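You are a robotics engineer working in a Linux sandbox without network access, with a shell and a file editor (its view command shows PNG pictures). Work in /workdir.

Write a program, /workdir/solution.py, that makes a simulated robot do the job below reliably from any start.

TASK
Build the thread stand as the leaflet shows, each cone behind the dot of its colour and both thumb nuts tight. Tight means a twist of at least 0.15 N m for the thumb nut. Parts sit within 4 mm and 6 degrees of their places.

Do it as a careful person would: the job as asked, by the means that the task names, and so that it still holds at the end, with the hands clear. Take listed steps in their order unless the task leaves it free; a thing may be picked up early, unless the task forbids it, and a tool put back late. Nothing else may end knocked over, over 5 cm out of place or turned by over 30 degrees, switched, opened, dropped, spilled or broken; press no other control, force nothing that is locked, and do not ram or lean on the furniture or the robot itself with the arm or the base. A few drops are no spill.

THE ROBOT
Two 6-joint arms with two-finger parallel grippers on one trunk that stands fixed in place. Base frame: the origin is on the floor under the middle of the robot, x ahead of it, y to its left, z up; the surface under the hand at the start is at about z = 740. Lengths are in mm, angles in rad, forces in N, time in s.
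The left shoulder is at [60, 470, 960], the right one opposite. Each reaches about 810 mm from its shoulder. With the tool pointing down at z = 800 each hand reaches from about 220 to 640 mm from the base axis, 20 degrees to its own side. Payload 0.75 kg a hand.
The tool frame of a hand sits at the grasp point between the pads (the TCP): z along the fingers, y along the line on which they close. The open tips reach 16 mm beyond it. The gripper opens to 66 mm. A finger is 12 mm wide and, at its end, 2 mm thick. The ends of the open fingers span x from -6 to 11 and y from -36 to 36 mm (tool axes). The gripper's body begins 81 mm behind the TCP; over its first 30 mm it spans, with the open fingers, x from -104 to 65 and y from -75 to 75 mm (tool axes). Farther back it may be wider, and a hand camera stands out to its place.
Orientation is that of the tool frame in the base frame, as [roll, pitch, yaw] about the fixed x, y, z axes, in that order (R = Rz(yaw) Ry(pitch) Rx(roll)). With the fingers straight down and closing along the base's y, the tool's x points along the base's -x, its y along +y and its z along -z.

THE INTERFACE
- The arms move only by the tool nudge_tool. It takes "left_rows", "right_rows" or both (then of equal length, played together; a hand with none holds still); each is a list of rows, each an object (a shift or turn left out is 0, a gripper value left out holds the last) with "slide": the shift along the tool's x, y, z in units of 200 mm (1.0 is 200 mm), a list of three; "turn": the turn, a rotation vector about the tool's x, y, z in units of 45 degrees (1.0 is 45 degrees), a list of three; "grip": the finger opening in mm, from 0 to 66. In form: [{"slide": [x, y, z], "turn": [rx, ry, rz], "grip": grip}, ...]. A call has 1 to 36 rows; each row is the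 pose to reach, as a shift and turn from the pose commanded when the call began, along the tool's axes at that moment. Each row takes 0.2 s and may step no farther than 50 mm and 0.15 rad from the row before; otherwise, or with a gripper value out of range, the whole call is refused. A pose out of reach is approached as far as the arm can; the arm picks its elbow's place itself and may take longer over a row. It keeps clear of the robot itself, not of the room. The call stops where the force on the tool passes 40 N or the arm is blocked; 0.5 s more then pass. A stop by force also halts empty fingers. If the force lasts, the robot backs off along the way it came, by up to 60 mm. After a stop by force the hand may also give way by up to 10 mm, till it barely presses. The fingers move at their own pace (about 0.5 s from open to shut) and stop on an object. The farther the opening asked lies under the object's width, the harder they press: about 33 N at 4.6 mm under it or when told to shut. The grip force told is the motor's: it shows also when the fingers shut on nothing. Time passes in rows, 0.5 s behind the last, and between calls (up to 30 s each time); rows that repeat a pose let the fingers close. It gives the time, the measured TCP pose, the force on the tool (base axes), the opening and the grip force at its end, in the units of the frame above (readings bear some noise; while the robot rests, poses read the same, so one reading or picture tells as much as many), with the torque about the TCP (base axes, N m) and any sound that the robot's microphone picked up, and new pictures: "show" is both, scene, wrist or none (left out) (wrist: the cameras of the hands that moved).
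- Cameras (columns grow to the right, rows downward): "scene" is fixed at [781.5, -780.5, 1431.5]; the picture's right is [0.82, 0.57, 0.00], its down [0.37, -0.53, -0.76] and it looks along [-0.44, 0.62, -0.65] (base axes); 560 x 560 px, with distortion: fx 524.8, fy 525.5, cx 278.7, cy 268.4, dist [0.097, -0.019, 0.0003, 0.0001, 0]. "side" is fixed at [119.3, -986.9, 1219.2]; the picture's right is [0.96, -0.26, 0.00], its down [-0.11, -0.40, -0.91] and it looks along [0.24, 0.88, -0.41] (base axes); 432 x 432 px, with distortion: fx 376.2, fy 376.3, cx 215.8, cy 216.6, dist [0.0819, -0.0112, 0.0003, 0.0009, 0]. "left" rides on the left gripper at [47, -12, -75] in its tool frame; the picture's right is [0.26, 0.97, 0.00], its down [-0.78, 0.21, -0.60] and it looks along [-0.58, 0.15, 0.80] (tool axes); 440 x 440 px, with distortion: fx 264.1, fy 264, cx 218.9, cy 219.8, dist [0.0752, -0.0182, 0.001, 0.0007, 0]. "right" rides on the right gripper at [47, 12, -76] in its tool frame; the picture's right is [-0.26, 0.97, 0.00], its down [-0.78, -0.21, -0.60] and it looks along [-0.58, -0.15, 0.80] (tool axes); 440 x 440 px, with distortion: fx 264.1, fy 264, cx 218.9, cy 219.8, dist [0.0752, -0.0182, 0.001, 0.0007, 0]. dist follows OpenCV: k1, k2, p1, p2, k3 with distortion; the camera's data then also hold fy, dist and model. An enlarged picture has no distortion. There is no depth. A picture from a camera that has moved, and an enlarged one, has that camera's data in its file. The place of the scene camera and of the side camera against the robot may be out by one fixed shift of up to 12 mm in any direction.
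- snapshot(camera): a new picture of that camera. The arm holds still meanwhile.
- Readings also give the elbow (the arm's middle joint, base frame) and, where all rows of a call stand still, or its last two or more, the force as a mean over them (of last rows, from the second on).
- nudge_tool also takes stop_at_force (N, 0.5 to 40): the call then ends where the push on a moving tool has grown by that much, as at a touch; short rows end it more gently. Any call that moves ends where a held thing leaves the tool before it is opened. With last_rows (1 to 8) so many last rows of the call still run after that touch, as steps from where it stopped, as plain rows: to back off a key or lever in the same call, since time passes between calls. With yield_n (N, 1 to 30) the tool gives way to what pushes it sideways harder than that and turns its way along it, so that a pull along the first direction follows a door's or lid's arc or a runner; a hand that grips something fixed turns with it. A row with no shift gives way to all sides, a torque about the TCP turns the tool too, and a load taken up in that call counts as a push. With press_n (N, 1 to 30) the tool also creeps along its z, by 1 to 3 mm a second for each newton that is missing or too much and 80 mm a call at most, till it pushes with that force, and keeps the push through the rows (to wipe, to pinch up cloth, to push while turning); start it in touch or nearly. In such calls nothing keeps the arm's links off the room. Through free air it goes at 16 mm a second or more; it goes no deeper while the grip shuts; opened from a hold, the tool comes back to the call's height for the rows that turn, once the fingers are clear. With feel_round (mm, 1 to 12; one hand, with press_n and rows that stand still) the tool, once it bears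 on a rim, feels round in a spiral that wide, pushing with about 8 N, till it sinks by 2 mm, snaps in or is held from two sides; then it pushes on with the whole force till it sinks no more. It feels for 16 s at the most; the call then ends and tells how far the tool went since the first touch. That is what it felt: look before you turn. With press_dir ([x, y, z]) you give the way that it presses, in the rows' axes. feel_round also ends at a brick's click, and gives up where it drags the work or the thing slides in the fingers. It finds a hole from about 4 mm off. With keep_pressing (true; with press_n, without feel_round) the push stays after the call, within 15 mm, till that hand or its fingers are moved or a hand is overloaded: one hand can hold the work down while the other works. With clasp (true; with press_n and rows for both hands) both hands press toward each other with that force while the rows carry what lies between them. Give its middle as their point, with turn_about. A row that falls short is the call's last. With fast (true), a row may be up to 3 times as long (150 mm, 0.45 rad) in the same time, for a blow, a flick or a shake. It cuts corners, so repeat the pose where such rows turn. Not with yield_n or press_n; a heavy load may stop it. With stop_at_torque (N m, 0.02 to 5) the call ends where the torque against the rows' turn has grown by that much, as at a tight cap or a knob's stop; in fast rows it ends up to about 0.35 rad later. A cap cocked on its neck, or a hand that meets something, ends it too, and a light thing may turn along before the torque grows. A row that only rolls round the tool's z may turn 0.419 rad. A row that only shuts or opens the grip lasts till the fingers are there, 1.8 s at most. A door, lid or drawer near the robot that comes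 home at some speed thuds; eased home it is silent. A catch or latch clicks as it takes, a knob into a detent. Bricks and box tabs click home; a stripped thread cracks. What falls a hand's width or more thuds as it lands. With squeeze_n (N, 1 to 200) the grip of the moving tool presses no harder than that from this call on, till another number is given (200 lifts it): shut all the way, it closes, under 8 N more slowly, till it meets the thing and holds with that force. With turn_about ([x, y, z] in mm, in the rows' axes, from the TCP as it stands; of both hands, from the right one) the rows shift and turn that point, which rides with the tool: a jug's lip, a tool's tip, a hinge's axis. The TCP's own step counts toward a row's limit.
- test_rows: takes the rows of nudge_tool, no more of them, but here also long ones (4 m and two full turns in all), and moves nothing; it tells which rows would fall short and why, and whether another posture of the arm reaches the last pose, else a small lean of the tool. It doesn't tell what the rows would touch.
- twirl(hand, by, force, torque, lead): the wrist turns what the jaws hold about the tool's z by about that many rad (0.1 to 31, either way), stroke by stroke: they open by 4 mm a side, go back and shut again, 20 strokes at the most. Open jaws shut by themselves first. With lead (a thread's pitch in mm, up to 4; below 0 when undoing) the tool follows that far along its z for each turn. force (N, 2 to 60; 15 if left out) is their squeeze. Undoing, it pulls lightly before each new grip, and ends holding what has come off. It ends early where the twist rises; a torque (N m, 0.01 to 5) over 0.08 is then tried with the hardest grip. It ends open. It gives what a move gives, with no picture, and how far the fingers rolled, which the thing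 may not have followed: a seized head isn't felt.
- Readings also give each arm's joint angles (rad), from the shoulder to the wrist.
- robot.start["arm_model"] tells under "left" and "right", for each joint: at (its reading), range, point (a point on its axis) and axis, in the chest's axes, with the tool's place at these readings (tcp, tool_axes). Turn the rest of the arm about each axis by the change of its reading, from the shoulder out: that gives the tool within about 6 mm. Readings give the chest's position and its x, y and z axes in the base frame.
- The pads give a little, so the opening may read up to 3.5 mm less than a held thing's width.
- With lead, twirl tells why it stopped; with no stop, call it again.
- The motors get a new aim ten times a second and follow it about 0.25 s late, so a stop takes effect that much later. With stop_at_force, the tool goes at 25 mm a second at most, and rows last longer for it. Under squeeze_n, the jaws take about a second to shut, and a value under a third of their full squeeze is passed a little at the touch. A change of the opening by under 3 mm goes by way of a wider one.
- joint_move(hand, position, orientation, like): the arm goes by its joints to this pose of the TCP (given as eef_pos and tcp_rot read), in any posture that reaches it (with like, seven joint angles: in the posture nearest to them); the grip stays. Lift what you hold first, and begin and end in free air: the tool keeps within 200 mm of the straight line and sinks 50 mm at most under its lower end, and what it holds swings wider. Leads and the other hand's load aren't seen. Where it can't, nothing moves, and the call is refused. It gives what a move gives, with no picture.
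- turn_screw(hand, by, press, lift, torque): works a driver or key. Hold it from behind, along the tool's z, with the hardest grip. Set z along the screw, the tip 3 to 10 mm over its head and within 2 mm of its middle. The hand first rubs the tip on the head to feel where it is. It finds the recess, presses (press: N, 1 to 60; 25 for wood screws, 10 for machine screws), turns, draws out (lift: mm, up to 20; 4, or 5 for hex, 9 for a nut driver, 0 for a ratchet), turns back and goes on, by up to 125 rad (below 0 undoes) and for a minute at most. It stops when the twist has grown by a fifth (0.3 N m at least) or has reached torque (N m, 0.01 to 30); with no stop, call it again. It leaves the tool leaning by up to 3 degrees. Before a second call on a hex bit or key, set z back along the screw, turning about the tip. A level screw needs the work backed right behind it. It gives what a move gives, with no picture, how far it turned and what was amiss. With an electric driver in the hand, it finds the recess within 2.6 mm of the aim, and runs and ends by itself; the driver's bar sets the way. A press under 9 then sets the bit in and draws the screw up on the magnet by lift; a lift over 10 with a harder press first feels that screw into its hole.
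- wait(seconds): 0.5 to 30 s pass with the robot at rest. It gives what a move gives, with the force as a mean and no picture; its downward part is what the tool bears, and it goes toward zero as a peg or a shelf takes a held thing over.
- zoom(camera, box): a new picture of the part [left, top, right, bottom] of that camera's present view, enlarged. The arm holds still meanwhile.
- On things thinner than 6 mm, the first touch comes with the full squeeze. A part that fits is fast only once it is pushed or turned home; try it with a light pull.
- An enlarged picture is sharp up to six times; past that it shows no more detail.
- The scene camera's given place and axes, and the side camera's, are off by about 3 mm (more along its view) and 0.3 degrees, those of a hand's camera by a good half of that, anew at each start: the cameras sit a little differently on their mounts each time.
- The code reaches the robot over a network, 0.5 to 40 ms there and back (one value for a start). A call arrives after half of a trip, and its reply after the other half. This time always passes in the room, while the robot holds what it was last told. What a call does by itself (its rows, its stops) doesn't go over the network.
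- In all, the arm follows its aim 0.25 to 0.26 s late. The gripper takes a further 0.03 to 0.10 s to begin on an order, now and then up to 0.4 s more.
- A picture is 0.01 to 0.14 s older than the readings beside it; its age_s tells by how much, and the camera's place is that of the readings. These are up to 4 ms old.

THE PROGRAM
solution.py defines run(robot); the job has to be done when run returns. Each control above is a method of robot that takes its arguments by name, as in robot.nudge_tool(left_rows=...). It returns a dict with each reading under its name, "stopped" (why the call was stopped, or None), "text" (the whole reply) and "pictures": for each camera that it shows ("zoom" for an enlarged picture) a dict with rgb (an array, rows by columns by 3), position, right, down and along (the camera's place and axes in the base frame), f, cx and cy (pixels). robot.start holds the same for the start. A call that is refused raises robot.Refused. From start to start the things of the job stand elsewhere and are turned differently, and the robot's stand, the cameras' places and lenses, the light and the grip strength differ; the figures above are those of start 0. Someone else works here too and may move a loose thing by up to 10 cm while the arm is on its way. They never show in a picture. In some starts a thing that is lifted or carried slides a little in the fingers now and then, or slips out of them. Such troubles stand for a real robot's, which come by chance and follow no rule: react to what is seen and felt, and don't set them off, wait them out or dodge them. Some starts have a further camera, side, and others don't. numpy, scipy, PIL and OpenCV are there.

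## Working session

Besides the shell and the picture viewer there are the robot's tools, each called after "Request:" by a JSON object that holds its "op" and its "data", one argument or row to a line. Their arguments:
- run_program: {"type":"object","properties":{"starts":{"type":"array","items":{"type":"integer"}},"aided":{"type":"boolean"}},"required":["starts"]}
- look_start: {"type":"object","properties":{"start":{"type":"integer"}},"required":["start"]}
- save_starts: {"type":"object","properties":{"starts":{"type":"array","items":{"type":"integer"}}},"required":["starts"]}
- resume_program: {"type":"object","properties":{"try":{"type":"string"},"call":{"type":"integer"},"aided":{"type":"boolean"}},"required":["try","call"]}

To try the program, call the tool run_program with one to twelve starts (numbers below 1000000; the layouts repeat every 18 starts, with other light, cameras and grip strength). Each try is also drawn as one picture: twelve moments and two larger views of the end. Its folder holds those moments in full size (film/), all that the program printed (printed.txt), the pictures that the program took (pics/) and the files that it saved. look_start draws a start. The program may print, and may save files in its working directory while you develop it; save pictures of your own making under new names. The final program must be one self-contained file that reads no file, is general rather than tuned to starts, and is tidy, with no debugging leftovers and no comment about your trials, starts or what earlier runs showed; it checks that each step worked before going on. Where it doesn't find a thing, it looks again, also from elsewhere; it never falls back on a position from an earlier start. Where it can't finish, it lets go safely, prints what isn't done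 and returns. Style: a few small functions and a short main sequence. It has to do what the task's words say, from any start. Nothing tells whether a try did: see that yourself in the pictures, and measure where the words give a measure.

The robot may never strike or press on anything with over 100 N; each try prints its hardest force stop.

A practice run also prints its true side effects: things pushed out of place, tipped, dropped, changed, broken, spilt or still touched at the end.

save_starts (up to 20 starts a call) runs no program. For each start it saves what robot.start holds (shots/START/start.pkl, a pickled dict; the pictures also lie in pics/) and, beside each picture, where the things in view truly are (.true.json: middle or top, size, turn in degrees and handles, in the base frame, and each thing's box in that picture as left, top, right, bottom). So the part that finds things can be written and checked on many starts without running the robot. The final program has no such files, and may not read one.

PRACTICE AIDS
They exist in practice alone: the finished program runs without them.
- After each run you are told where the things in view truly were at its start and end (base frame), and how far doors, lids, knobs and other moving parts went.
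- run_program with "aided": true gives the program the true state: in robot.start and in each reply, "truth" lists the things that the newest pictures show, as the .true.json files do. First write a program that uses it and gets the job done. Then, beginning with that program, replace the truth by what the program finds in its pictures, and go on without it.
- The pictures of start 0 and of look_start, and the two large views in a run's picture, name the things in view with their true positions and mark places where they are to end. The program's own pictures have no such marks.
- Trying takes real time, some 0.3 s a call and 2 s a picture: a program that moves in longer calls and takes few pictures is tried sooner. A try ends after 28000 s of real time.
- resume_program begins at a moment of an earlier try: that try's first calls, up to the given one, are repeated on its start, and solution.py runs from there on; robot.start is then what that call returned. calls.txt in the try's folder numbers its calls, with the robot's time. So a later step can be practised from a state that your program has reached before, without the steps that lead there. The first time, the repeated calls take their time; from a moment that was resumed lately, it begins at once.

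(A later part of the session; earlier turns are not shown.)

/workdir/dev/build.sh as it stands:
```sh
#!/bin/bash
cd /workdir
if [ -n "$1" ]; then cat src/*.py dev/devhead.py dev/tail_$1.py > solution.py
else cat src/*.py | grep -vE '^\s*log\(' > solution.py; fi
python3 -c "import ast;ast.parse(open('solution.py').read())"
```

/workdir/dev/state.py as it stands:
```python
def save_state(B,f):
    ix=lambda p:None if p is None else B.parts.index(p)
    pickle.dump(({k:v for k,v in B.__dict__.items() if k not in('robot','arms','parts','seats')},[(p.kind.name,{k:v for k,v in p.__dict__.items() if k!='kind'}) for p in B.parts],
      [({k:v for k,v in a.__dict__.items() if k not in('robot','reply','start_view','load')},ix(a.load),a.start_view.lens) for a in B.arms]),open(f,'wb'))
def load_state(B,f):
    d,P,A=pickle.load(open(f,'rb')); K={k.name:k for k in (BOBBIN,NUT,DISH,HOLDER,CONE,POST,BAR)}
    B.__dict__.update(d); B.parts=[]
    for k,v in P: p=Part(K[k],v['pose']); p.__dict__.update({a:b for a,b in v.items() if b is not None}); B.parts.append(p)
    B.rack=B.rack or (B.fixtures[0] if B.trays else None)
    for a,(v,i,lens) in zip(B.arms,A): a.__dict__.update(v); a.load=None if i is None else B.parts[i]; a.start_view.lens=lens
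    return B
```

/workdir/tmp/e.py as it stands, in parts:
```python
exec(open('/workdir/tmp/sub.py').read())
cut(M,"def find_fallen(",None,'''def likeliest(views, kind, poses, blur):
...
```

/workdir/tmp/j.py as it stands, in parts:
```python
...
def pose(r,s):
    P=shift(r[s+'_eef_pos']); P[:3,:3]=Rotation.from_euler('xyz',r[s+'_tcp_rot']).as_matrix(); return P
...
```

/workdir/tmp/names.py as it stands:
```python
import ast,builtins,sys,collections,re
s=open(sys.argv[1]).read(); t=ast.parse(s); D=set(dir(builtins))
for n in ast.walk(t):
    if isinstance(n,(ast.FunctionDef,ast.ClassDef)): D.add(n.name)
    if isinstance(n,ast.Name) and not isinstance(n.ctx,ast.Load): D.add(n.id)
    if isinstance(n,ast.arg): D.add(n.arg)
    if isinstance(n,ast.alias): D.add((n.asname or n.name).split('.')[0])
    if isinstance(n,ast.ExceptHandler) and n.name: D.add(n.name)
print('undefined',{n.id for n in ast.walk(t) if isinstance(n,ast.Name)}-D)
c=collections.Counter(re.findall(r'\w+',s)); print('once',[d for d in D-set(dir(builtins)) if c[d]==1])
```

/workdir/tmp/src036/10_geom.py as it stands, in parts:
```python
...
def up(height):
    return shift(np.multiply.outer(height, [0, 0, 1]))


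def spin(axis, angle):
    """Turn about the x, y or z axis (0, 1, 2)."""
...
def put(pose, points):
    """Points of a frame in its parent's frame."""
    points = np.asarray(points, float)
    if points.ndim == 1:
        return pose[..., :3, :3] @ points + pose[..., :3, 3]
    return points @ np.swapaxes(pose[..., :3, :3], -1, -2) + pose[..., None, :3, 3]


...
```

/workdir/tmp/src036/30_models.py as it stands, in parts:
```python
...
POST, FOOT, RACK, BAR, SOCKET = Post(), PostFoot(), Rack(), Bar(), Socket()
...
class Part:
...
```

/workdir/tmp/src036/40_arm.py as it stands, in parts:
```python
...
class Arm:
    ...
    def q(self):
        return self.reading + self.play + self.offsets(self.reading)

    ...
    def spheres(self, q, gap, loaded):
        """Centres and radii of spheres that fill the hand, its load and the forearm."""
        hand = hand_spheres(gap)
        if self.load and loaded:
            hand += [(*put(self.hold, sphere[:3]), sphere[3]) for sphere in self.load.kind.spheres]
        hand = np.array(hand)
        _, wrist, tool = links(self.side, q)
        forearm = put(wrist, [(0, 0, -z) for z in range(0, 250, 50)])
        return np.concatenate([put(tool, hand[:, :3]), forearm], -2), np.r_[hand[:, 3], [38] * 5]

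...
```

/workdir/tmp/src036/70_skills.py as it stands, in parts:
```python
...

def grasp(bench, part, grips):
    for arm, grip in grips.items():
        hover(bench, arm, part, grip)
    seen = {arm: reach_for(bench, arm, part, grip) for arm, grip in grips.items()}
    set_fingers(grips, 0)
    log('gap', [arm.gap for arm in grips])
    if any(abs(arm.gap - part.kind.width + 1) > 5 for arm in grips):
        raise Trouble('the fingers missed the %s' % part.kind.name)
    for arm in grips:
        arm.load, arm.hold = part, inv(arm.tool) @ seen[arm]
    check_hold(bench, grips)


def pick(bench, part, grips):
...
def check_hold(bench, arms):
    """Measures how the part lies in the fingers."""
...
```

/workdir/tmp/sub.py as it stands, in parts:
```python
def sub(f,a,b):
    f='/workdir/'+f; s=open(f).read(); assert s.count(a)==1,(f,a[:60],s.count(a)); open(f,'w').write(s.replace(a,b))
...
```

```bash
cd /workdir && cat src/80_main.py src/60_plan.py
```

```text
# -------------------------------------------------------------------- main

ATTEMPTS = 5


def look_around(bench):
    """Finds everything that is not yet on the stand."""
    wide, close = (sum(views, []) for views in zip(*(survey(bench, arm) for arm in bench.arms)))
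    if not bench.rack:
        bench.note_fixtures(wide)
    bench.note_bar(wide)
    bench.note_round_parts(close)
    bench.note_posts(wide + close)
    log([p.kind.name + str(p.colour or '') for p in bench.parts if not p.seated])


def get_ready(bench):
    """Calibrates both arms and finds everything on the table."""
    bench.fixtures = [box(shift([600, side * 500, 0]), 170, 360, 0, 990) for side in (1, -1)]
    for arm in bench.arms:
        arm.settle()
    for arm in bench.arms[::-1]:
        calibrate(bench, arm)
    persist(bench, look_around)


def list_seats(bench):
    seats = [Seat(BOBBIN, shift([*PIN, PLATE]), PIN_TOP - PLATE)]
    spindles = sorted(zip(SPINDLES, bench.colours), key=lambda pair: put(bench.base, [*pair[0], 0])[1])
    seats += [Seat(DISH, shift([*at, PLATE]), SPINDLE_TOP - PLATE) for at, _ in spindles[::-1]]
    seats += [Seat(HOLDER, shift([*at, PLATE + 18]), SPINDLE_TOP - PLATE - 18) for at, _ in spindles]
    seats += [Seat(CONE, shift([*at, PLATE + 3]), SPINDLE_TOP - PLATE - 3, colour) for at, colour in spindles]
    sockets = sorted(SOCKETS, key=lambda at: -put(bench.base, [*at, 0])[1])
    seats += [Seat(POST, shift([*at, POST_FOOT]), SOCKET_TOP - POST_FOOT) for at in sockets]
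    seats += [Seat(BAR, shift([*np.mean(SOCKETS, 0), POST_FOOT + 200]), 20)]
    return seats + [Seat(NUT, shift([*at, POST_FOOT + 214]), 6) for at in sockets]


def free_hands(bench):
    """Opens and draws back each hand that has lost its part or has not taken one over."""
    for arm in bench.arms:
        arm.settle()
        if arm.has_lost_load():
            arm.load = None
    for arm in bench.arms:
        if arm.load and arm.load.kind is POST and bench.other(arm).load and not sideways(POST, arm.hold):
            arm.load = None
        if not arm.load and arm.gap < OPEN - 3:
            set_fingers([arm], min(arm.gap + 11, OPEN))
            glide({arm: arm.tool @ up(-45)})


def lay_back(arms, height):
    """Lays the bar down. If it hangs from one hand, that hand sinks on an arc round the bar's free end."""
    home, end = arms[0].load.home, np.sign(inv(arms[0].hold)[0, 3]) * (len(arms) == 1)
    heights = np.linspace(height, 36, 2 + int(abs(height) / 40))
    spans = np.sqrt((312 ** 2 - (heights + 12) ** 2).clip(0))
    poses = home @ shift(np.outer(spans - spans[0], [end, 0, 0]))
    for pose in up(heights) @ poses:
        glide(holding(arms, pose))
    lower(arms, poses[-1])


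def put_away(bench):
    """Lays a held bar back, or stands any other held part on a free spot."""
    arms = [arm for arm in bench.arms if arm.load]
    if not arms:
        return
    part, pose = arms[0].load, arms[0].tool @ arms[0].hold
    if bench.floor(pose) == TABLE + PLATE:
        clear = TABLE + (POST_FOOT + 240 if part.kind in (BAR, NUT) else SPINDLE_TOP + 20)
        glide({arm: up(np.clip(clear - pose[2, 3], 0, 110)) @ arm.tool for arm in arms})
    if part.kind is BAR:
        lay_back(arms, (arms[0].tool @ arms[0].hold - part.home)[2, 3])
    else:
        set_down(bench, arms[0])


def recover(bench):
    """Puts down a turned part, or the bar if one hand has lost it, and with empty hands looks for everything again."""
    free_hands(bench)
    held = [arm.load.kind for arm in bench.arms if arm.load]
    if held not in ([POST], [BAR, BAR]):
        put_away(bench)
        locate_base(bench, bench.arms[0], 100)
        look_around(bench)


def persist(bench, step, *details):
    """Does a step, and after any trouble takes stock and tries it again."""
    for attempt in range(ATTEMPTS):
        try:
            if attempt:
                recover(bench)
            return step(bench, *details)
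        except (Trouble, bench.robot.Refused) as trouble:
            log('TROUBLE', trouble, snap=1)
            if attempt == ATTEMPTS - 1:
                raise
            print('Trying again, as %s.' % trouble)


def finish(bench):
    """Puts down what is still held and takes both hands clear."""
    for step in [free_hands, put_away] * 2 + [partial(park, arm=arm) for arm in bench.arms]:
        try:
            step(bench)
        except (Trouble, bench.robot.Refused) as trouble:
            print('While clearing the hands: %s.' % trouble)


def run(robot):
    bench, todo = Bench(robot), []
    try:
        get_ready(bench)
        todo = list_seats(bench)
        while todo:
            log('=== seat', todo[0].kind.name, todo[0].place[:3, 3])
            for step in {BAR: [fit_bar], NUT: [start_nut, tighten]}.get(todo[0].kind, [fit_on]):
                persist(bench, step, todo[0])
            if todo.pop(0).kind is BOBBIN:
                persist(bench, draw_base_closer)
        print('The thread stand is built.')
    except (Trouble, robot.Refused) as trouble:
        log('FAIL', trouble)
        print('Stopped: %s. Not done: %s.' % (trouble, ', '.join(seat.kind.name for seat in todo) or 'everything'))
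    finish(bench)
# ---------------------------------------------------------------- planning

STANDOFF, NUT_REACH = 50.0, 546.0


def clearances(arm, q, gap, bodies, loaded=False):
    """From each of the arm's spheres to each body near them, for any number of postures."""
    centres, radii = arm.spheres(q, gap, loaded)
    some = centres.reshape(-1, len(radii), 3)[:, ::7].reshape(-1, 3)
    near = distances(np.unique((some / 40).round() * 40, axis=0), bodies).min(0)
    bodies = [body for body, far in zip(bodies, near) if far < max(near.min(), 0) + 150]
    return distances(centres, bodies) - radii[:, None]


def cost_of(arm, tools, gap, bodies, lenient=False):
    """How awkward each tool pose is; infinite where it is out of reach or blocked."""
    q = inverse(arm.side, tools)
    cost, ok = np.full(q.shape[:-1], np.inf), arm.leeway(q).min(-1) > -0.05 * lenient
    if ok.any():
        q = q[ok]
        room = clearances(arm, q, gap, bodies).min(-2)
        as_read = clearances(arm, q - arm.errors[:6], gap, [TRUNK]).min(-2)     # the robot's own guard goes by this
        squeeze = ((10 - np.c_[room, as_read]).clip(0) ** 2).sum(-1) / 10
        strain = 30 * ((0.25 - arm.leeway(q)).clip(0) ** 2).sum(-1) + 0.1 * abs(q[:, 5])
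        cost[ok] = np.where(room.min(-1) > -3 * lenient, squeeze + strain, np.inf)
    return cost


def visit_cost(arm, tools, kind, lift, bodies, lenient=False):
    """The cost of coming to tool poses with open fingers and of lifting from them, or the reverse."""
    gap, cost = opening(kind), partial(cost_of, arm, bodies=bodies, lenient=lenient)
    on_the_way = cost(tools @ up(-STANDOFF / 2), gap) + cost(tools @ up(-STANDOFF), OPEN) + cost(up(lift) @ tools, gap)
    return cost(tools, gap) + on_the_way / 2


def opening(kind):
    return kind.width + 11


def room_along(arm, path, gap, bodies):
    """The least clearance on a joint path, leaving out what is as near at one of its ends."""
    steps = np.vstack([np.linspace(a, b, 3 + int(abs(b - a).max() / 0.05)) for a, b in zip(path, path[1:])])
    room = clearances(arm, steps, gap, bodies, True)
    return room[room < np.minimum(room[0], room[-1]) - 2].min(initial=99)


def way_up(arm, q, gap, bodies):
    """Postures that rise from one, after a step aside if something is close over it."""
    options = []
    for aside in [np.zeros(3), *arc((0, 0, 5), 20, 0, 8)[:, :3], *arc((0, 0, 5), 45, 0, 8)[:, :3]]:
        way = arm.nearest(shift(aside) @ up(np.arange(0 if aside.any() else 50, 301, 50)) @ forward(arm.side, q))
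        options.append((min(room_along(arm, [q, *way], gap, bodies), 15) - norm(aside) / 7, way))
        if options[0][0] > 8:
            break
    return max(options, key=lambda option: option[0])[1]


def travel(bench, arm, goal, grip=None):
    """Moves an arm to a posture, rising as high as it must to keep clear of things."""
    bodies, gap, options = bench.bodies() + bench.other(arm).bodies, max(arm.gap, grip or 0), []
    rise, fall = (way_up(arm, end, gap, bodies) for end in (arm.q, goal))
    for first, last in sorted(itertools.product((0, 1, 2, 3, 4, 5, 7), repeat=2), key=sum):
        path = [*rise[:first], *fall[:last][::-1], goal]
        options.append((room_along(arm, [arm.q, *path], gap, bodies), path))
        if options[-1][0] > 30:
            break
    room, path = max(options, key=lambda option: option[0] - len(option[1]) / 10)
    log('travel', room, len(path), len(rise), len(fall)) if room < 10 or len(rise) + len(fall) > 12 else None
    if room < 0:
        raise Trouble('there is no free way for the %s arm' % arm.side)
    arm.trim = arm.trim * [[0.5], [0.8]]
    follow({arm: path}, grip, 0.6 if room < 20 else 1.2 if arm.load else 1.8)


def posture(arm, x, y, z, yaw, lean):
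    """Joint angles for a pose of the left hand, or its mirror image for the right; in degrees."""
    side = SIDES[arm.side]
    return arm.nearest(shift([x, side * y, z]) @ pointing(radians(-side * yaw), radians(lean)))


def park(bench, arm):
    rest = posture(arm, 270, 450, 1060, 0, 0)
    if abs(arm.q - rest).max() > 0.1:
        travel(bench, arm, rest)


def call_up(bench, arm):
    """Clears the table for one arm."""
    if not bench.other(arm).load:
        park(bench, bench.other(arm))


@dataclass
class Seat:
    """Where a part belongs: its pose on the base, and how far above that it meets its pin or socket."""
    kind: object
    place: np.ndarray
    depth: float
    colour: str = None
    part: Part = None

    @property
    def grips(self):
        return self.kind.grips[:5 if self.kind is POST else 8]


def best_carry(bench, part, start, end, depth, grips):
    """The cheapest (cost, arm, grip in the part's frame) to take a part from one pose to another."""
    bodies, options = bench.bodies(part), []
    choices = part.kind.turns[:, None] @ grips
    for arm in bench.arms:
        cost = visit_cost(arm, start @ choices, part.kind, 45, bodies)
        if np.isfinite(cost).any():
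            cost += visit_cost(arm, end @ choices, part.kind, depth + 20, bodies).min(0)
            cost += 0.1 * np.arange(len(grips)) ** 2
        best = np.unravel_index(cost.argmin(), cost.shape)
        options.append((cost[best], arm, choices[best]))
    return min(options, key=lambda option: option[0])


def best_turn(bench, arm, pose, depth):
    """The cheapest (cost, turn of the part) to put a part at a pose as it is held."""
    kind = arm.load.kind
    cost = visit_cost(arm, up(3) @ pose @ kind.turns @ inv(arm.hold), kind, depth + 10, bench.bodies(), lenient=True)
    return cost.min(), kind.turns[cost.argmin()]


def best_relay(bench, part, seat):
    """The cheapest (cost, arm, grip) to take a part to a spot from where it can go on to its seat, if it has one."""
    options = [(np.inf, None, None)]
    for spot in free_spots(bench, part):
        cost, arm, grip = best_carry(bench, part, part.pose, spot, 30, part.kind.grips)
        options.append((cost + (cost < np.inf and onward_cost(bench, part, spot, seat)), arm, grip))
    return min(options, key=lambda option: option[0])


def onward_cost(bench, part, spot, seat):
    return 2 * best_carry(bench, part, spot, bench.base @ seat.place, seat.depth, seat.grips)[0] if seat else 0


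def best_handover(bench, part, seat):
    """Giver, its grip, the taker's grip and the part's pose for passing a part from hand to hand."""
    bodies, kind = bench.bodies(part), part.kind
    giver = min(bench.arms, key=lambda arm: 0 if arm.load else norm(shoulder(arm.side) - part.top))
    taker, choices = bench.other(giver), kind.turns[:, None] @ kind.grips
    if giver.load:
        misfit = norm((giver.hold @ choices)[..., :3, :3] - np.eye(3), axis=(2, 3))
        fetch = np.where(misfit == misfit.min(), 0, np.inf)
    else:
        fetch = visit_cost(giver, part.pose @ choices, kind, 45, bodies)
    bring = visit_cost(taker, bench.base @ seat.place @ choices, kind, seat.depth + 20, bodies)
    bring[:], bring[:, len(seat.grips):] = bring.min(0), np.inf
    middles = shift([(x, y, 900) for x in (300, 360, 420) for y in (-60, 0, 60)])
    meetings, options = (middles[:, None] @ Round.turns[::2]).reshape(-1, 4, 4), [(np.inf,)]
    gives, takes = ([(choice, cost + visit_cost(arm, meetings @ choice, kind, 0, bodies))
                     for choice, cost in zip(choices[costs < np.inf], costs[costs < np.inf])]
                    for arm, costs in ((giver, fetch), (taker, bring)))
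    hand = np.array(hand_spheres(opening(kind)))
    for (give, first), (take, second) in itertools.product(gives, takes):
        spans = norm(put(give, hand[:, :3])[:, None] - put(take, hand[:, :3]), axis=2)
        room, costs = (spans - hand[:, 3] - hand[:, 3:]).min(), first + second
        if room > 8:
            options.append((costs.min() - min(room, 30) / 5, give, take, meetings[costs.argmin()]))
    cost, *plan = min(options, key=lambda option: option[0])
    if np.isinf(cost):
        raise Trouble('the %s cannot be passed from hand to hand' % kind.name)
    return giver, *plan


def best_slide(bench):
    """The shortest free shift of the base after which an upright hand reaches each nut."""
    slides = np.array([(x, y, 0) for x in range(-150, 1, 5) for y in range(-150, 151, 5)])
    sockets = put(shift(slides) @ bench.base, [(*at, 0) for at in SOCKETS])
    reach = np.min([norm((sockets - shoulder(side))[..., :2], axis=2) for side in SIDES], 0).max(1)
    rim = put(bench.base, rectangle((0, 0, 10), 177, 55, 0, 10, 14)[:, :3])
    cost = norm(slides, axis=1) + 10 * (reach - NUT_REACH + 8 * slides.any(1)).clip(0)
    for slide in slides[np.argsort(cost)]:
        if not slide.any() or distances(np.vstack(np.linspace(rim, rim + slide, 9)[1:]), bench.fixtures).min() > 3:
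            return slide


def free_spots(bench, part):
    """Poses where a part could stand in between, those that both arms reach well first."""
    spots = shift([(x, y, 0) for x in range(250, 600, 12) for y in range(-264, 265, 24)])
    spots[:, 2, 3] = [bench.floor(spot) for spot in spots]
    brim = shift(arc((0, 0, 0), min(part.kind.radius, 20), 0, 6)[:, :3])
    level = [all(bench.floor(point) == spot[2, 3] for point in spot @ brim) for spot in spots]
    bodies = bench.bodies(part) + bench.reserved
    upright = [box(pose, *half[:2], -900, 900, corner) if slant(pose) < 0.1 else (pose, half, corner)
               for pose, half, corner in bodies]
    tall = np.array([corners(body)[:, 2].max() for body in bodies]) > spots[:, 2, 3:] + 2
    room = np.where(tall, distances(spots[:, :3, 3], upright), np.inf).min(1) - part.kind.radius
    cost = np.hypot(spots[:, 0, 3] - 60, abs(spots[:, 1, 3]) + 470) - 3 * room.clip(None, 30)
    chosen = []
    for i in np.argsort(cost):
        inside = cv2.pointPolygonTest(bench.worktop, spots[i, :2, 3].tolist(), True) - part.kind.radius
        if level[i] and min(room[i], inside) > 8 and all(apart(spots[i], other) > 40 for other in chosen):
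            chosen.append(spots[i])
    return chosen[:10]
```

```bash
cd /workdir && grep -n "RACK" src/*.py | head -20; grep -h -B6 -A3 "sticks in its rack" runs/036*/*/out.txt 2>/dev/null | cut -c1-200 | head -40; ls runs | tail -3; ls runs/$(ls runs | tail -1) | head -20
```

```text
src/30_models.py:143:POST, FOOT, RACK, BAR, SOCKET = Post(), PostFoot(), Rack(), Bar(), Socket()
src/30_models.py:284:        return cross_check(views, RACK, rack @ shift([50, 0, TRAY_FLOOR]), [2, 2, 0.1, 0.1, 0.1, 1], [5, 3, 2]).share
src/50_world.py:99:        self.leaflet, self.rack = box(sheet, 215, 153, -6, 4), box(rack, 75, 18, 0, TRAY_FLOOR + RACK.height)
src/70_skills.py:84:    match = measure(bench, arm, Part(RACK, part.pose) if by_rack else part, spread)
src/70_skills.py:140:        stayed, rose = (measure(bench, arm, Part(RACK, pose), 4, askew=3) for pose in (part.home, part.pose))
036_start224
036_start225
036_start227
calls.txt
film
film.png
log.pkl
m0005.jpg
m0026.jpg
m0135.jpg
m0138.jpg
m0141.jpg
m0146.jpg
m0148.jpg
m0150.jpg
m0151.jpg
m0156.jpg
m0160.jpg
m0162.jpg
m0164.jpg
m0169.jpg
m0171.jpg
m0173.jpg
```

```bash
cd /workdir && sed -n 1,105p src/40_arm.py; sed -n 146,220p src/40_arm.py
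```

```text
# --------------------------------------------------------------------- arm

SAG = radians([0, 0.135, 0.11, 0.5, 0.4, 0])                # per N m of weight
FRICTION = radians([0.14, 0.1, 0.12, 0.24, 0.3, 0.25])      # how far a joint trails its aim
LOAD_FRICTION = radians([0, 0.09, 0.1, 0.1, 0.1, 0])        # more of that per N m
BACKLASH = radians([0.02, 0.01, 0.04, 0.05, 0.05, 0.07])
OPEN = 66.0
FINGER_SPHERES = [(4.5, 1, 15, 1.2), (6.5, 3, 6, 2.3), (9, 5.7, -5, 3.3), (11, 9, -16, 5), (13, 12, -28, 7),
                  (17, 17, -43, 10), (12, 17, -60, 11)]
HAND_SPHERES = [(0, y, -90, 21) for y in range(-57, 58, 19)] + [
    (15, 0, -94, 22), (-15, 0, -94, 22), (54, 14, -86, 15), (54, -14, -86, 15), (40, 0, -108, 20), (-80, 0, -120, 36),
    (-50, 0, -128, 28), (-15, 26, -116, 24), (-15, -26, -116, 24), (0, 0, -135, 38), (0, 0, -168, 38)]


def hand_spheres(gap):
    return HAND_SPHERES + [(x * across, (gap / 2 + y) * side, z, radius) for x, y, z, radius in FINGER_SPHERES
                           for across in (-1, 0, 1) for side in (1, -1)]


class Arm:
    """One arm. Its joint angles are the readings plus the calibrated offsets."""

    def __init__(self, robot, side):
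        self.robot, self.side = robot, side
        self.errors = np.zeros(14)      # joint offsets, camera mount, flex of shoulder and elbow
        self.reading, self.play = None, np.zeros(6)
        self.goal = self.way = None     # where the joints were last sent, and in which direction
        self.trim = np.zeros((2, 6))    # learnt additions to sag and friction
        self.gains = np.ones(3)         # the camera's white balance
        self.load = self.hold = None    # the part in the fingers and its pose in the tool's frame
        self.note(robot.start)
        self.aim = self.read_pose
        self.start_view = View(robot.start['pictures'][side])
        self.mount = inv(self.read_pose) @ self.start_view.pose

    def note(self, reply):
        self.reply = reply
        self.gap = reply[self.side + '_finger_gap']
        self.read_pose = shift(reply[self.side + '_eef_pos'])
        self.read_pose[:3, :3] = Rotation.from_euler('xyz', reply[self.side + '_tcp_rot']).as_matrix()
        before, self.reading = self.reading, inverse(self.side, self.read_pose, 0)
        if before is not None:
            self.play = np.clip(self.play + before - self.reading, -BACKLASH, BACKLASH)
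        if self.load:
            self.load.pose = self.tool @ self.hold

    def settle(self, aim=None):
        """Commands a pose outright; without one, that in which the arm now rests."""
        if aim is None:
            aim, self.trim[0] = forward(self.side, self.reading - SAG * weight_torque(self.reading)), 0
        self.aim, angles = aim, Rotation.from_matrix(aim[:3, :3]).as_euler('xyz')
        self.note(self.robot.joint_move(hand=self.side, position=aim[:3, 3].tolist(), orientation=angles.tolist(),
                                        like=list(self.reply[self.side + '_joint angles'])))

    def has_lost_load(self):
        return self.load and self.gap < self.load.kind.width - 6

    def leeway(self, q):
        """How far each joint is from its nearer limit."""
        low, high = JOINT_LIMITS + self.errors[:6]
        return np.minimum(q - low, high - q)

    def nearest(self, tools):
        """Joint angles for tool poses, cut to the joints' limits."""
        return inverse(self.side, tools).clip(*(JOINT_LIMITS + self.errors[:6]))

    def offsets(self, q, errors=None):
        errors = self.errors if errors is None else errors
        return errors[:6] + weight_torque(q) * np.r_[0, errors[12:], 0, 0, 0]

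    @property
    def q(self):
        return self.reading + self.play + self.offsets(self.reading)

    @property
    def tool(self):
        return forward(self.side, self.q)

    def camera(self, joints, errors):
        return forward(self.side, joints + self.offsets(joints, errors)) @ self.mount @ twist(errors[6:12])

    def look(self, part, margin):
        """A picture enlarged to a part and so many mm around it."""
        whole = self.start_view
        whole.pose = self.camera(self.reading + self.play, self.errors)
        edges, pixels, _ = projected(whole, part.kind.outline, part.pose)
        if len(edges) < 8:
            return self.picture()
        margin *= whole.scale(put(part.pose, edges[:, :3].mean(0)))
        half = np.clip((np.ptp(pixels, axis=0).max() / 2 + margin) / whole.size, 1 / 12, 1 / 2)
        middle = np.clip((pixels.min(0) + pixels.max(0)) / 2 / whole.size, half, 1 - half)
        return self.picture(np.r_[middle - half, middle + half])

    def picture(self, box=(0, 0, 1, 1)):
        """A picture from this hand, with the fingers masked out."""
        box = np.multiply(box, self.start_view.size).round().tolist()
        view = View(self.robot.zoom(camera=self.side, box=box)['pictures']['zoom'])
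        view.image *= self.gains
        view.joints = self.reading + self.play
        view.pose = self.camera(view.joints, self.errors)
        pad = self.gap / 2 + (1.2 if self.load else 0)
        finger = np.array([(side * x, pad + y, z) for side in (1, -1) for x, y, z in
                           [(8, -1.5, 18.5), (8, 4, 18.5), (28, 5, -42), (28, 29, -42), (20, 7, -70), (20, 29, -70)]])
        return view.without([put(self.tool, finger * [1, side, 1]) for side in (1, -1)])

        self.aim = aims[-1]
        return [{'slide': (step[:3] / 200).tolist(), 'turn': (step[3:] / (pi / 4)).tolist(),
                 **({} if grip is None else {'grip': float(grip)})} for step in steps]


def send(aims, grip=None, **options):
    """Commands one or both arms through poses."""
    arm, poses = next(iter(aims.items()))
    for first in range(0, len(poses), 36):
        rows = {arm.side + '_rows': arm.rows(aims[arm][first:first + 36], grip) for arm in aims}
        reply = arm.robot.nudge_tool(**rows, **options)
        for arm in aims:
            arm.note(reply)
            if arm.side + ' hand out of reach' in reply['text']:
                log('out of reach', arm.side)
                arm.settle()
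        if reply['stopped'] and 'stop_at_torque' not in options:
            raise Trouble(reply['stopped'])


def set_fingers(arms, grip):
    send({arm: arm.aim[None] for arm in arms}, grip)


def roll(arm, angle, **options):
    """Screws the tool about its own axis, and gives the last twist against it in N m; infinite after a stop."""
    start, before = arm.aim, arm.reading[5]
    angles = np.r_[np.linspace(0, angle, 2 + int(abs(angle) / 0.4))[1:], angle, angle]
    send({arm: start @ spin(2, angles) @ up(PITCH * angles / 2 / pi)}, **options)
    if arm.reply['stopped']:
        arm.settle(start @ spin(2, arm.reading[5] - before))
        return np.inf
    return -arm.read_pose[:3, 2] @ arm.reply[arm.side + '_torque']


def follow(paths, grip, pace):
    """Leads one or both arms along joint paths, in step."""
    counts = (np.max([arm.lengths(path) for arm, path in paths.items()], 0) / pace).astype(int) + 1
    send({arm: arm.aims(path, counts) for arm, path in paths.items()}, grip, fast=True)


def glide(tools, grip=None, pace=0.5):
    """Takes one or both tools straight to poses."""
    paths = {arm: np.unwrap([arm.q, *inverse(arm.side, between(arm.tool, tool))], axis=0)
             for arm, tool in tools.items()}
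    count = min(len(path) for path in paths.values()) - 1
    follow({arm: path[-count:] for arm, path in paths.items()}, grip, pace)


def steer(tools, tolerance, grip=None, point=(0, 0, 10)):
    """Glides and corrects until a point of the first tool is close enough, and gives its miss.

    The tolerance widens with every try after the fifth. A tool that comes to rest on something stays just over it."""
    arm, tool = next(iter(tools.items()))
    tool, trim = forward(arm.side, inverse(arm.side, tool)), arm.trim
    for widening in np.maximum(np.arange(1, 13) / 5, 1):
        glide(tools, grip)
        for each in tools:
            each.learn()
        miss, push = put(tool, point) - put(arm.tool, point), arm.reply[arm.side + '_wrist_force'][2]
        log('steer', miss)
        if miss[2] < -1 and push > 14:
            arm.trim = trim
            glide({each: up(1.5 - miss[2]) @ pose for each, pose in tools.items()})
            log('rests', push, arm.reply[arm.side + '_wrist_force'][2], put(tool, point) - put(arm.tool, point))
            break
        if norm(miss / tolerance) < widening:
            break
    if norm(miss / tolerance) > 1.5:
        arm.trim = trim
    return norm(miss)
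```

```bash
cd /workdir && grep -n "class Rack" -A16 src/30_models.py; grep -h "measure rack" runs/036*/out.txt | cut -c1-140 | head -70;  grep -h -B8 -A3 "sticks in its rack" runs/036_start211/out.txt | cut -c1-160 | head -20
```

```text
96:class Rack:
97-    """The wooden block, in the frame of a post that stands in it."""
98-    name, height, radius, ribs = 'rack', 27.0, 18.0, (0, 0)
99-
100-    def outline(self, eye):
101-        block = block_outline(eye + [50, 0, 0], 75, 18, 0, self.height, 1.5)
102-        block[:, 0] -= 50
103-        return unhidden(np.vstack([block, arc((0, 0, self.height), 8.9, -1)]), eye, [(0, 0, 7.5, 25, 7.5, 200)])
104-
105-
106-class Bar:
107-    name, height, radius, width, ribs = 'guide bar', 8.0, 172.0, 22.0, (0, 0)
108-    bodies = [box(np.eye(4), 172, 11, 0, 8)]
109-    spheres = [(x, 0, 4, 13) for x in range(-165, 166, 15)]
110-    turns = spin(2, radians([0, 180]))
111-    styles = np.array([*itertools.product((0, 6, -6, 12, -12, 16, -16, 20, -20), (25, 35, 15, 45, 5), (7, 10, 13, 15))])
112-    grips = np.array([shift([-140, 0, 4]) @ spin(0, radians(roll)) @ grips(0, lean, depth)
491 490s measure rack right 1.00 166 [-0.3 -4.7 2.2] 0.08
493 492s measure rack right 0.97 149 [ 0. -0.1 -0.9] 0.19
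499 497s measure rack right 1.00 97 [0.3 0.4 1.2] 1.01
500 497s measure rack right 0.88 66 [-10.2 -5.2 -9.4] 3.26
544 542s measure rack right 0.98 349 [-3.8 0.6 -0.9] 0.14
545 542s measure rack right 0.64 173 [-7. 1.6 0.7] 6.03
547 547s measure rack right 0.98 190 [0.6 0.2 2.1] 0.15
549 549s measure rack right 0.89 151 [ 0.2 0.7 -0.2] 0.20
555 554s measure rack right 0.90 88 [ 0.1 -0.5 0.8] 0.92
556 554s measure rack right 0.90 77 [ -5.4 -2.7 -23.8] 1.91
600 600s measure rack right 0.97 261 [-1.2 -1.2 2.1] 0.80
601 600s measure rack right 0.82 202 [-5.3 4.2 -0.4] 1.69
526 538s measure rack right 1.00 207 [-1.1 4.4 2.1] 0.51
528 540s measure rack right 0.98 166 [ 0. -0.2 -0.7] 0.45
534 545s measure rack right 1.00 95 [ 0.4 -0. 1.2] 0.39
535 545s measure rack right 0.89 74 [ -5. -2.7 -22.2] 2.06
577 590s measure rack right 1.00 336 [ 3.6 -1.5 2.9] 0.13
578 590s measure rack right 0.70 238 [ 1. -3. 8.7] 1.01
503 489s measure rack right 1.00 192 [-0.2 -4.8 1.4] 0.35
505 490s measure rack right 0.98 172 [-0.8 -0.1 -0.4] 0.52
511 495s measure rack right 1.00 100 [0.3 0.7 0.4] 1.02
512 495s measure rack right 0.87 75 [ -6.1 -3.6 -22.8] 1.92
554 540s measure rack right 0.86 215 [10.1 0.6 19.8] 5.27
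555 540s measure rack right 0.87 172 [ 4.1 8.3 38.3] 5.18
671 614s measure rack right 0.94 334 [-6.3 1.9 -1.4] 0.50
672 614s measure rack right 0.57 198 [-10.9 6.8 -12.7] 11.70
560 578s measure rack right 1.00 184 [-2.1 -1. 2.1] 0.23
562 580s measure rack right 0.97 166 [-0.5 -0.1 -1.2] 0.15
568 585s measure rack right 1.00 90 [0.8 0.3 1.4] 0.69
569 585s measure rack right 0.91 67 [ -8.3 -5.4 -11.3] 3.63
613 630s measure rack right 0.99 346 [-1. -0.2 0.6] 0.46
614 630s measure rack right 0.57 196 [-1.5 -0.1 4. ] 4.88
539 542s measure rack right 0.98 192 [-0.8 -1.6 2.7] 0.27
541 543s measure rack right 0.98 167 [ 0.6 0.5 -1.2] 0.28
547 548s measure rack right 0.98 91 [-0.8 0.2 1. ] 0.19
548 548s measure rack right 0.91 75 [ -5.1 -2.9 -22. ] 1.81
593 594s measure rack right 0.99 336 [ 2.2 -0.8 3.4] 0.39
594 594s measure rack right 0.57 191 [-0.2 -0.2 3.5] 6.56
519 517s measure rack right 0.98 181 [-1.2 0.9 1.4] 0.14
522 519s measure rack right 0.98 158 [ 0.3 0.5 -1.3] 0.27
529 525s measure rack right 0.99 75 [ 0.5 -0.5 2.2] 0.68
530 525s measure rack right 0.90 57 [-8.6 -6.1 -8.7] 3.57
580 576s measure rack right 0.96 337 [-2.8 0.5 0.6] 0.49
581 576s measure rack right 0.62 204 [-3.3 7.3 -1.6] 6.13
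669 626s measure rack right 1.00 189 [-3.4 0.6 1. ] 0.34
671 627s measure rack right 0.98 164 [ 0.3 0.4 -0.7] 0.38
677 632s measure rack right 1.00 80 [ 0.1 -0.4 1.8] 0.56
678 632s measure rack right 0.90 64 [ -4.7 -3.3 -21.1] 1.84
723 677s measure rack right 1.00 245 [-1.7 -0.5 0.1] 0.06
724 677s measure rack right 0.60 148 [-5.4 -0.3 7.3] 8.08
496 498s measure rack right 1.00 176 [ 1.5 -2.8 2.8] 0.09
498 499s measure rack right 0.97 157 [ 0. 0.2 -0.7] 0.29
504 504s measure rack right 1.00 98 [0.1 0. 0.6] 0.72
505 504s measure rack right 0.90 70 [ -8.5 -4.5 -10.1] 3.46
547 547s measure rack right 1.00 353 [-3.2 1.3 -1.9] 0.32
548 547s measure rack right 0.64 219 [-5. 6.2 -5.7] 10.32
786 752s measure rack right 0.99 194 [-0.6 1.4 2.3] 0.08
789 754s measure rack right 0.99 164 [-0.8 -0. -1.5] 0.09
795 759s measure rack right 0.99 88 [ 0.9 -0. 1.7] 1.02
796 759s measure rack right 0.76 62 [ -4.8 -3.8 -17.6] 11.18
844 811s measure rack right 1.00 353 [-3.5 0.8 -1.8] 0.29
845 811s measure rack right 0.80 196 [-6.9 -8. 26.6] 5.89
496 491s measure rack right 1.00 200 [-1.1 -1.5 1.4] 0.29
499 494s measure rack right 0.97 169 [ 0.1 0.4 -1.2] 0.53
506 500s measure rack right 1.00 95 [0.6 0.2 1.1] 0.82
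507 500s measure rack right 0.90 74 [ -5.5 -3.5 -21. ] 1.86
551 544s measure rack right 1.00 336 [ 3.3 -0.5 3.1] 0.15
552 544s measure rack right 0.73 249 [-1.1 -2.8 9.6] 1.23
510 490s measure rack right 0.99 187 [-0. -0.7 2.5] 0.11
512 492s measure rack right 0.98 164 [-0. -0.1 -1.5] 0.11
548 535s measure post right 0.72 105 [ 1.2 -0.3 0. ] 0.50
550 537s steer [-0.7 0.9 0.6]
551 538s gap 11.00
552 538s measure post right 0.55 74 [-13.3 1.7 -3.6] 4.18
552 538s hold [ 14.3 3.4 192.6] [-4.7 -1.1] 11.00
554 540s measure rack right 0.86 215 [10.1 0.6 19.8] 5.27
555 540s measure rack right 0.87 172 [ 4.1 8.3 38.3] 5.18
556 542s steer [0.8 0.1 0. ]
560 546s TROUBLE the post sticks in its rack @persist>fit_on>fetch>pick
569 555s locate right 0.92 133
660 584s cross guide bar 0.94 0.93 0.93 0.87 0.95 [280.5 50.2 760. ] 0.00
660 584s bar 0.93 [280.5 50.2 760. ]
```

```bash
cd /workdir && grep -l "sticks in its rack" runs/*/out.txt runs/*/printed.txt 2>/dev/null; cat > tmp/e99.py <<'EOF'
import sys; sys.path.insert(0,'/workdir/tmp')
from sub import *
sub(S,'''def grasp(bench, part, grips):
    for arm, grip''','''def grasp(bench, part, grips):
    """Closes the fingers on a part, and gives the pose in which it stood."""
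    for arm, grip''')
sub(S,'''inv(arm.tool) @ seen[arm]
    check_hold(bench, grips)
''','''inv(arm.tool) @ seen[arm]
    check_hold(bench, grips)
    return seen[arm]
''')
sub(S,'''    grasp(bench, part, grips)
    part.home = part.pose
''','''    stood = grasp(bench, part, grips)
    part.home = part.pose
''')
sub(S,'''Part(RACK, pose), 4, askew=3) for pose in (part.home, part.pose))
        if rose.share > max(stayed.share, 0.7) and rose.pose[2, 3] > part.home[2, 3] + 22:''',
'''Part(RACK, up(height) @ stood), 4, askew=3) for height in (0, 45))
        if rose.share > max(stayed.share + 0.03, 0.7) and 22 < rose.pose[2, 3] - stood[2, 3] < 60:''')
sub(A,'''        forearm = put(wrist, [(0, 0, -z) for z in range(0, 250, 50)])
        return np.concatenate([put(tool, hand[:, :3]), forearm], -2), np.r_[hand[:, 3], [38] * 5]''',
'''        forearm = put(wrist @ spin(2, q[..., 3]), FOREARM_SPHERES[:, :3])
        return np.concatenate([put(tool, hand[:, :3]), forearm], -2), np.r_[hand[:, 3], FOREARM_SPHERES[:, 3]]''')
sub(A,'''(0, 0, -135, 38), (0, 0, -168, 38)]
''','''(0, 0, -135, 38), (0, 0, -168, 38)]
FOREARM_SPHERES = np.array([(0, 0, -z, 38) for z in range(0, 250, 50)] + [(0, 20, -80, 32)])
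''')
EOF
python3 tmp/e99.py && dev/build.sh f && grep -n "def links" -A16 src/10_geom.py; cat tmp/t12.py | head -50
```

```text
runs/036_start211/out.txt
runs/036_start211/printed.txt
101:def links(side, q):
102-    """Poses of elbow, wrist and tool."""
103-    elbow = shift(shoulder(side)) @ spin(2, q[..., 0]) @ spin(1, q[..., 1] + ELBOW_BEND) @ up(UPPER_ARM)
104-    wrist = elbow @ spin(1, q[..., 2] - ELBOW_BEND) @ up(FOREARM)
105-    return elbow, wrist, wrist @ spin(2, q[..., 3]) @ spin(1, q[..., 4]) @ spin(2, q[..., 5]) @ up(HAND)
106-
107-
108-def forward(side, q):
109-    return links(side, np.asarray(q))[2]
110-
111-
112-def inverse(side, tool, least_bend=0.265):
113-    """Joint angles for tool poses; for one that is too far away, the elbow is stretched past its planned limit."""
114-    wrist = put(tool, [0, 0, -HAND]) - shoulder(side)
115-    span = norm(wrist, axis=-1)
116-    cosine = (span ** 2 - UPPER_ARM ** 2 - FOREARM ** 2) / (2 * UPPER_ARM * FOREARM)
117-    bend = np.arccos(np.clip(cosine, -1, np.cos(least_bend)))
exec(open('dev/dry.py').read()); exec(open('dev/state.py').read())
def locate_base(B,arm,moved=0): B.place[:2]+=best_slide(B)[:2]*.7; LOGS.append('pull')
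def dry(B,n):
    t=time.time(); TIME[0]=0; LOGS.clear(); seat=None; B.reserved=[]
    try:
        for seat in list_seats(B):
            LOGS.append(seat.kind.name[0].upper()); {BAR:fit_bar,NUT:start_nut}.get(seat.kind,fit_on)(B,seat)
            if seat.kind is BOBBIN: draw_base_closer(B)
    except Trouble as e: print('!!!!',seat.kind.name,e)
    print(n,round(TIME[0]),round(time.time()-t),' '.join(l.replace(' ','') for l in LOGS if len(sys.argv)>2 or l[0] in 'tUpr'),flush=True)
for n in eval(sys.argv[1]):
    if os.path.exists(f'tmp/state{n}.pkl'): dry(load_state(Bench(Fake(n%18)),f'tmp/state{n}.pkl'),n)
```

```bash
cd /workdir && (timeout 560 python3 tmp/t12.py "[k+1800 for k in (198,181,182,147,130,185,132,187,188)]" > tmp/dA.txt 2>&1 & timeout 560 python3 tmp/t12.py "[k+1800 for k in (189,208,191,138,193,140,195,196,197)]" > tmp/dB.txt 2>&1; wait); cut -c1-200 tmp/dA.txt tmp/dB.txt
```

```text
1998 408 40 tight r[334.-48.756.]15 pr104-801907[300.60.900.] tight pr[2057]81 pl[-12157]42 r[286.48.740.]7
1981 462 40 r[322.0.740.]23 tight r[334.0.740.]13 r[334.0.740.]13 r[370.-216.746.]14 pr104-801907[300.60.900.] tight pr[6257]9 pl[0257]3 r[334.0.740.]7
1982 441 38 tight r[346.24.740.]13 r[346.24.740.]13 pr104-801907[300.60.900.] tight pr[0257]3 pl[0257]3 tight r[346.0.740.]7 tight
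1947 451 41 r[334.0.740.]23 r[334.0.740.]13 r[334.0.740.]13 pr104-801907[300.60.900.] tight pr[6157]10 pl[0257]3 r[334.0.740.]8 tight
1930 458 32 r[406.0.756.]16 tight r[406.0.756.]16 tight tight pr104-801907[300.60.900.] tight pr[0257]3 pl[0257]3 r[346.0.740.]8 tight tight
1985 451 42 pull r[346.0.740.]14 r[346.0.740.]14 tight pr104-801907[300.60.900.] tight pr[6257]10 pl[0257]3 tight r[346.0.740.]7 tight
1932 454 47 r[322.0.740.]23 pull r[334.0.740.]13 r[334.0.740.]13 tight pr104-801907[300.60.900.] tight pr[0157]5 pl[-6157]10 tight r[322.0.740.]7
1987 474 36 r[358.0.740.]24 pull r[394.24.756.]14 r[394.24.756.]14 r[322.-216.746.]14 pr104-801907[300.60.900.] tight pr[0257]3 pl[0257]3 r[298.-144.746.]9
1988 483 41 r[430.-72.756.]20 r[466.-264.746.]10 r[382.72.740.]3 prc[589.282.746.] r[382.168.740.]0 pr105-751907[300.60.900.] tight pr[0257]3 pl[0257]3 r[382.0.740.]12 tight tight
1989 385 31 tight pr104-801907[300.60.900.] tight pr[6157]10 pl[-1257]34 tight
2008 443 42 prd[402.-140.746.] r[370.-168.746.]0 pull r[322.-168.746.]21 r[322.-168.746.]30 pr104-801907[300.60.900.] tight pr[0257]2 pl[0257]3 tight r[334.0.740.]7 tight
1991 405 32 r[346.0.756.]14 tight pr104-801907[300.60.900.] tight pr[6157]14 pl[0257]3 r[250.-192.746.]19
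1938 456 40 r[322.0.740.]24 r[322.-24.740.]13 r[322.-24.740.]13 pr104-801907[300.60.900.] tight pr[6157]9 pl[0257]3 tight r[322.0.740.]7 tight
1993 442 33 r[358.0.756.]16 r[358.0.756.]15 pr104-801907[300.60.900.] tight pr[0257]3 pl[0257]3 r[298.-192.746.]32 tight tight tight
1940 486 38 r[298.0.740.]23 r[370.72.756.]15 r[262.-264.746.]9 tight prc[253.449.746.] r[298.48.740.]0 prc[280.530.746.] r[298.120.740.]0 tight pr104-801907[300.60.900.] tight pr[6157]10 pl[-6157]12 r
1995 432 36 r[298.0.740.]23 r[298.0.740.]13 pr104-801907[300.60.900.] tight pr[16157]55 pl[0157]5 tight r[286.-48.740.]8 tight tight tight tight
1996 427 39 r[310.0.740.]13 tight pr104-801907[300.60.900.] tight pr[6257]8 pl[-1257]39 tight r[310.0.740.]7 tight tight tight
1997 460 37 r[370.0.756.]23 pull r[382.48.756.]14 r[382.48.756.]14 pr104-801907[300.60.900.] tight pr[0257]2 pl[0157]5 r[298.-144.746.]10 tight tight
```

```bash
cd /workdir && dev/build.sh && python3 tmp/names.py solution.py; awk 'length>120' solution.py; grep -n "log" solution.py | head; wc -l solution.py; cp solution.py tmp/final037.py; rm -rf tmp/src037; cp -r src tmp/src037; head -30 solution.py
```

```text
undefined set()
once ['run', '__post_init__']
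2016 solution.py
"""Builds the thread stand in the leaflet's order.

Bobbin, dishes, holders, cones, posts, guide bar, thumb nuts. The hand cameras
find every part by fitting its outline, and the stand's base doubles as the
target on which both arms are calibrated. Lengths are in mm and angles in rad;
a pose is a 4 x 4 matrix, and a part's frame sits in the middle of its foot.
"""
import itertools
from dataclasses import dataclass
from functools import lru_cache, partial

import cv2
import numpy as np
from numpy import pi, radians
from numpy.linalg import inv, norm
from scipy.ndimage import gaussian_filter1d
from scipy.spatial.transform import Rotation


class Trouble(Exception):
    """A step did not work."""


# ---------------------------------------------------------------- geometry

def shift(point):
    pose = np.tile(np.eye(4), np.shape(point)[:-1] + (1, 1))
    pose[..., :3, 3] = point
    return pose
```

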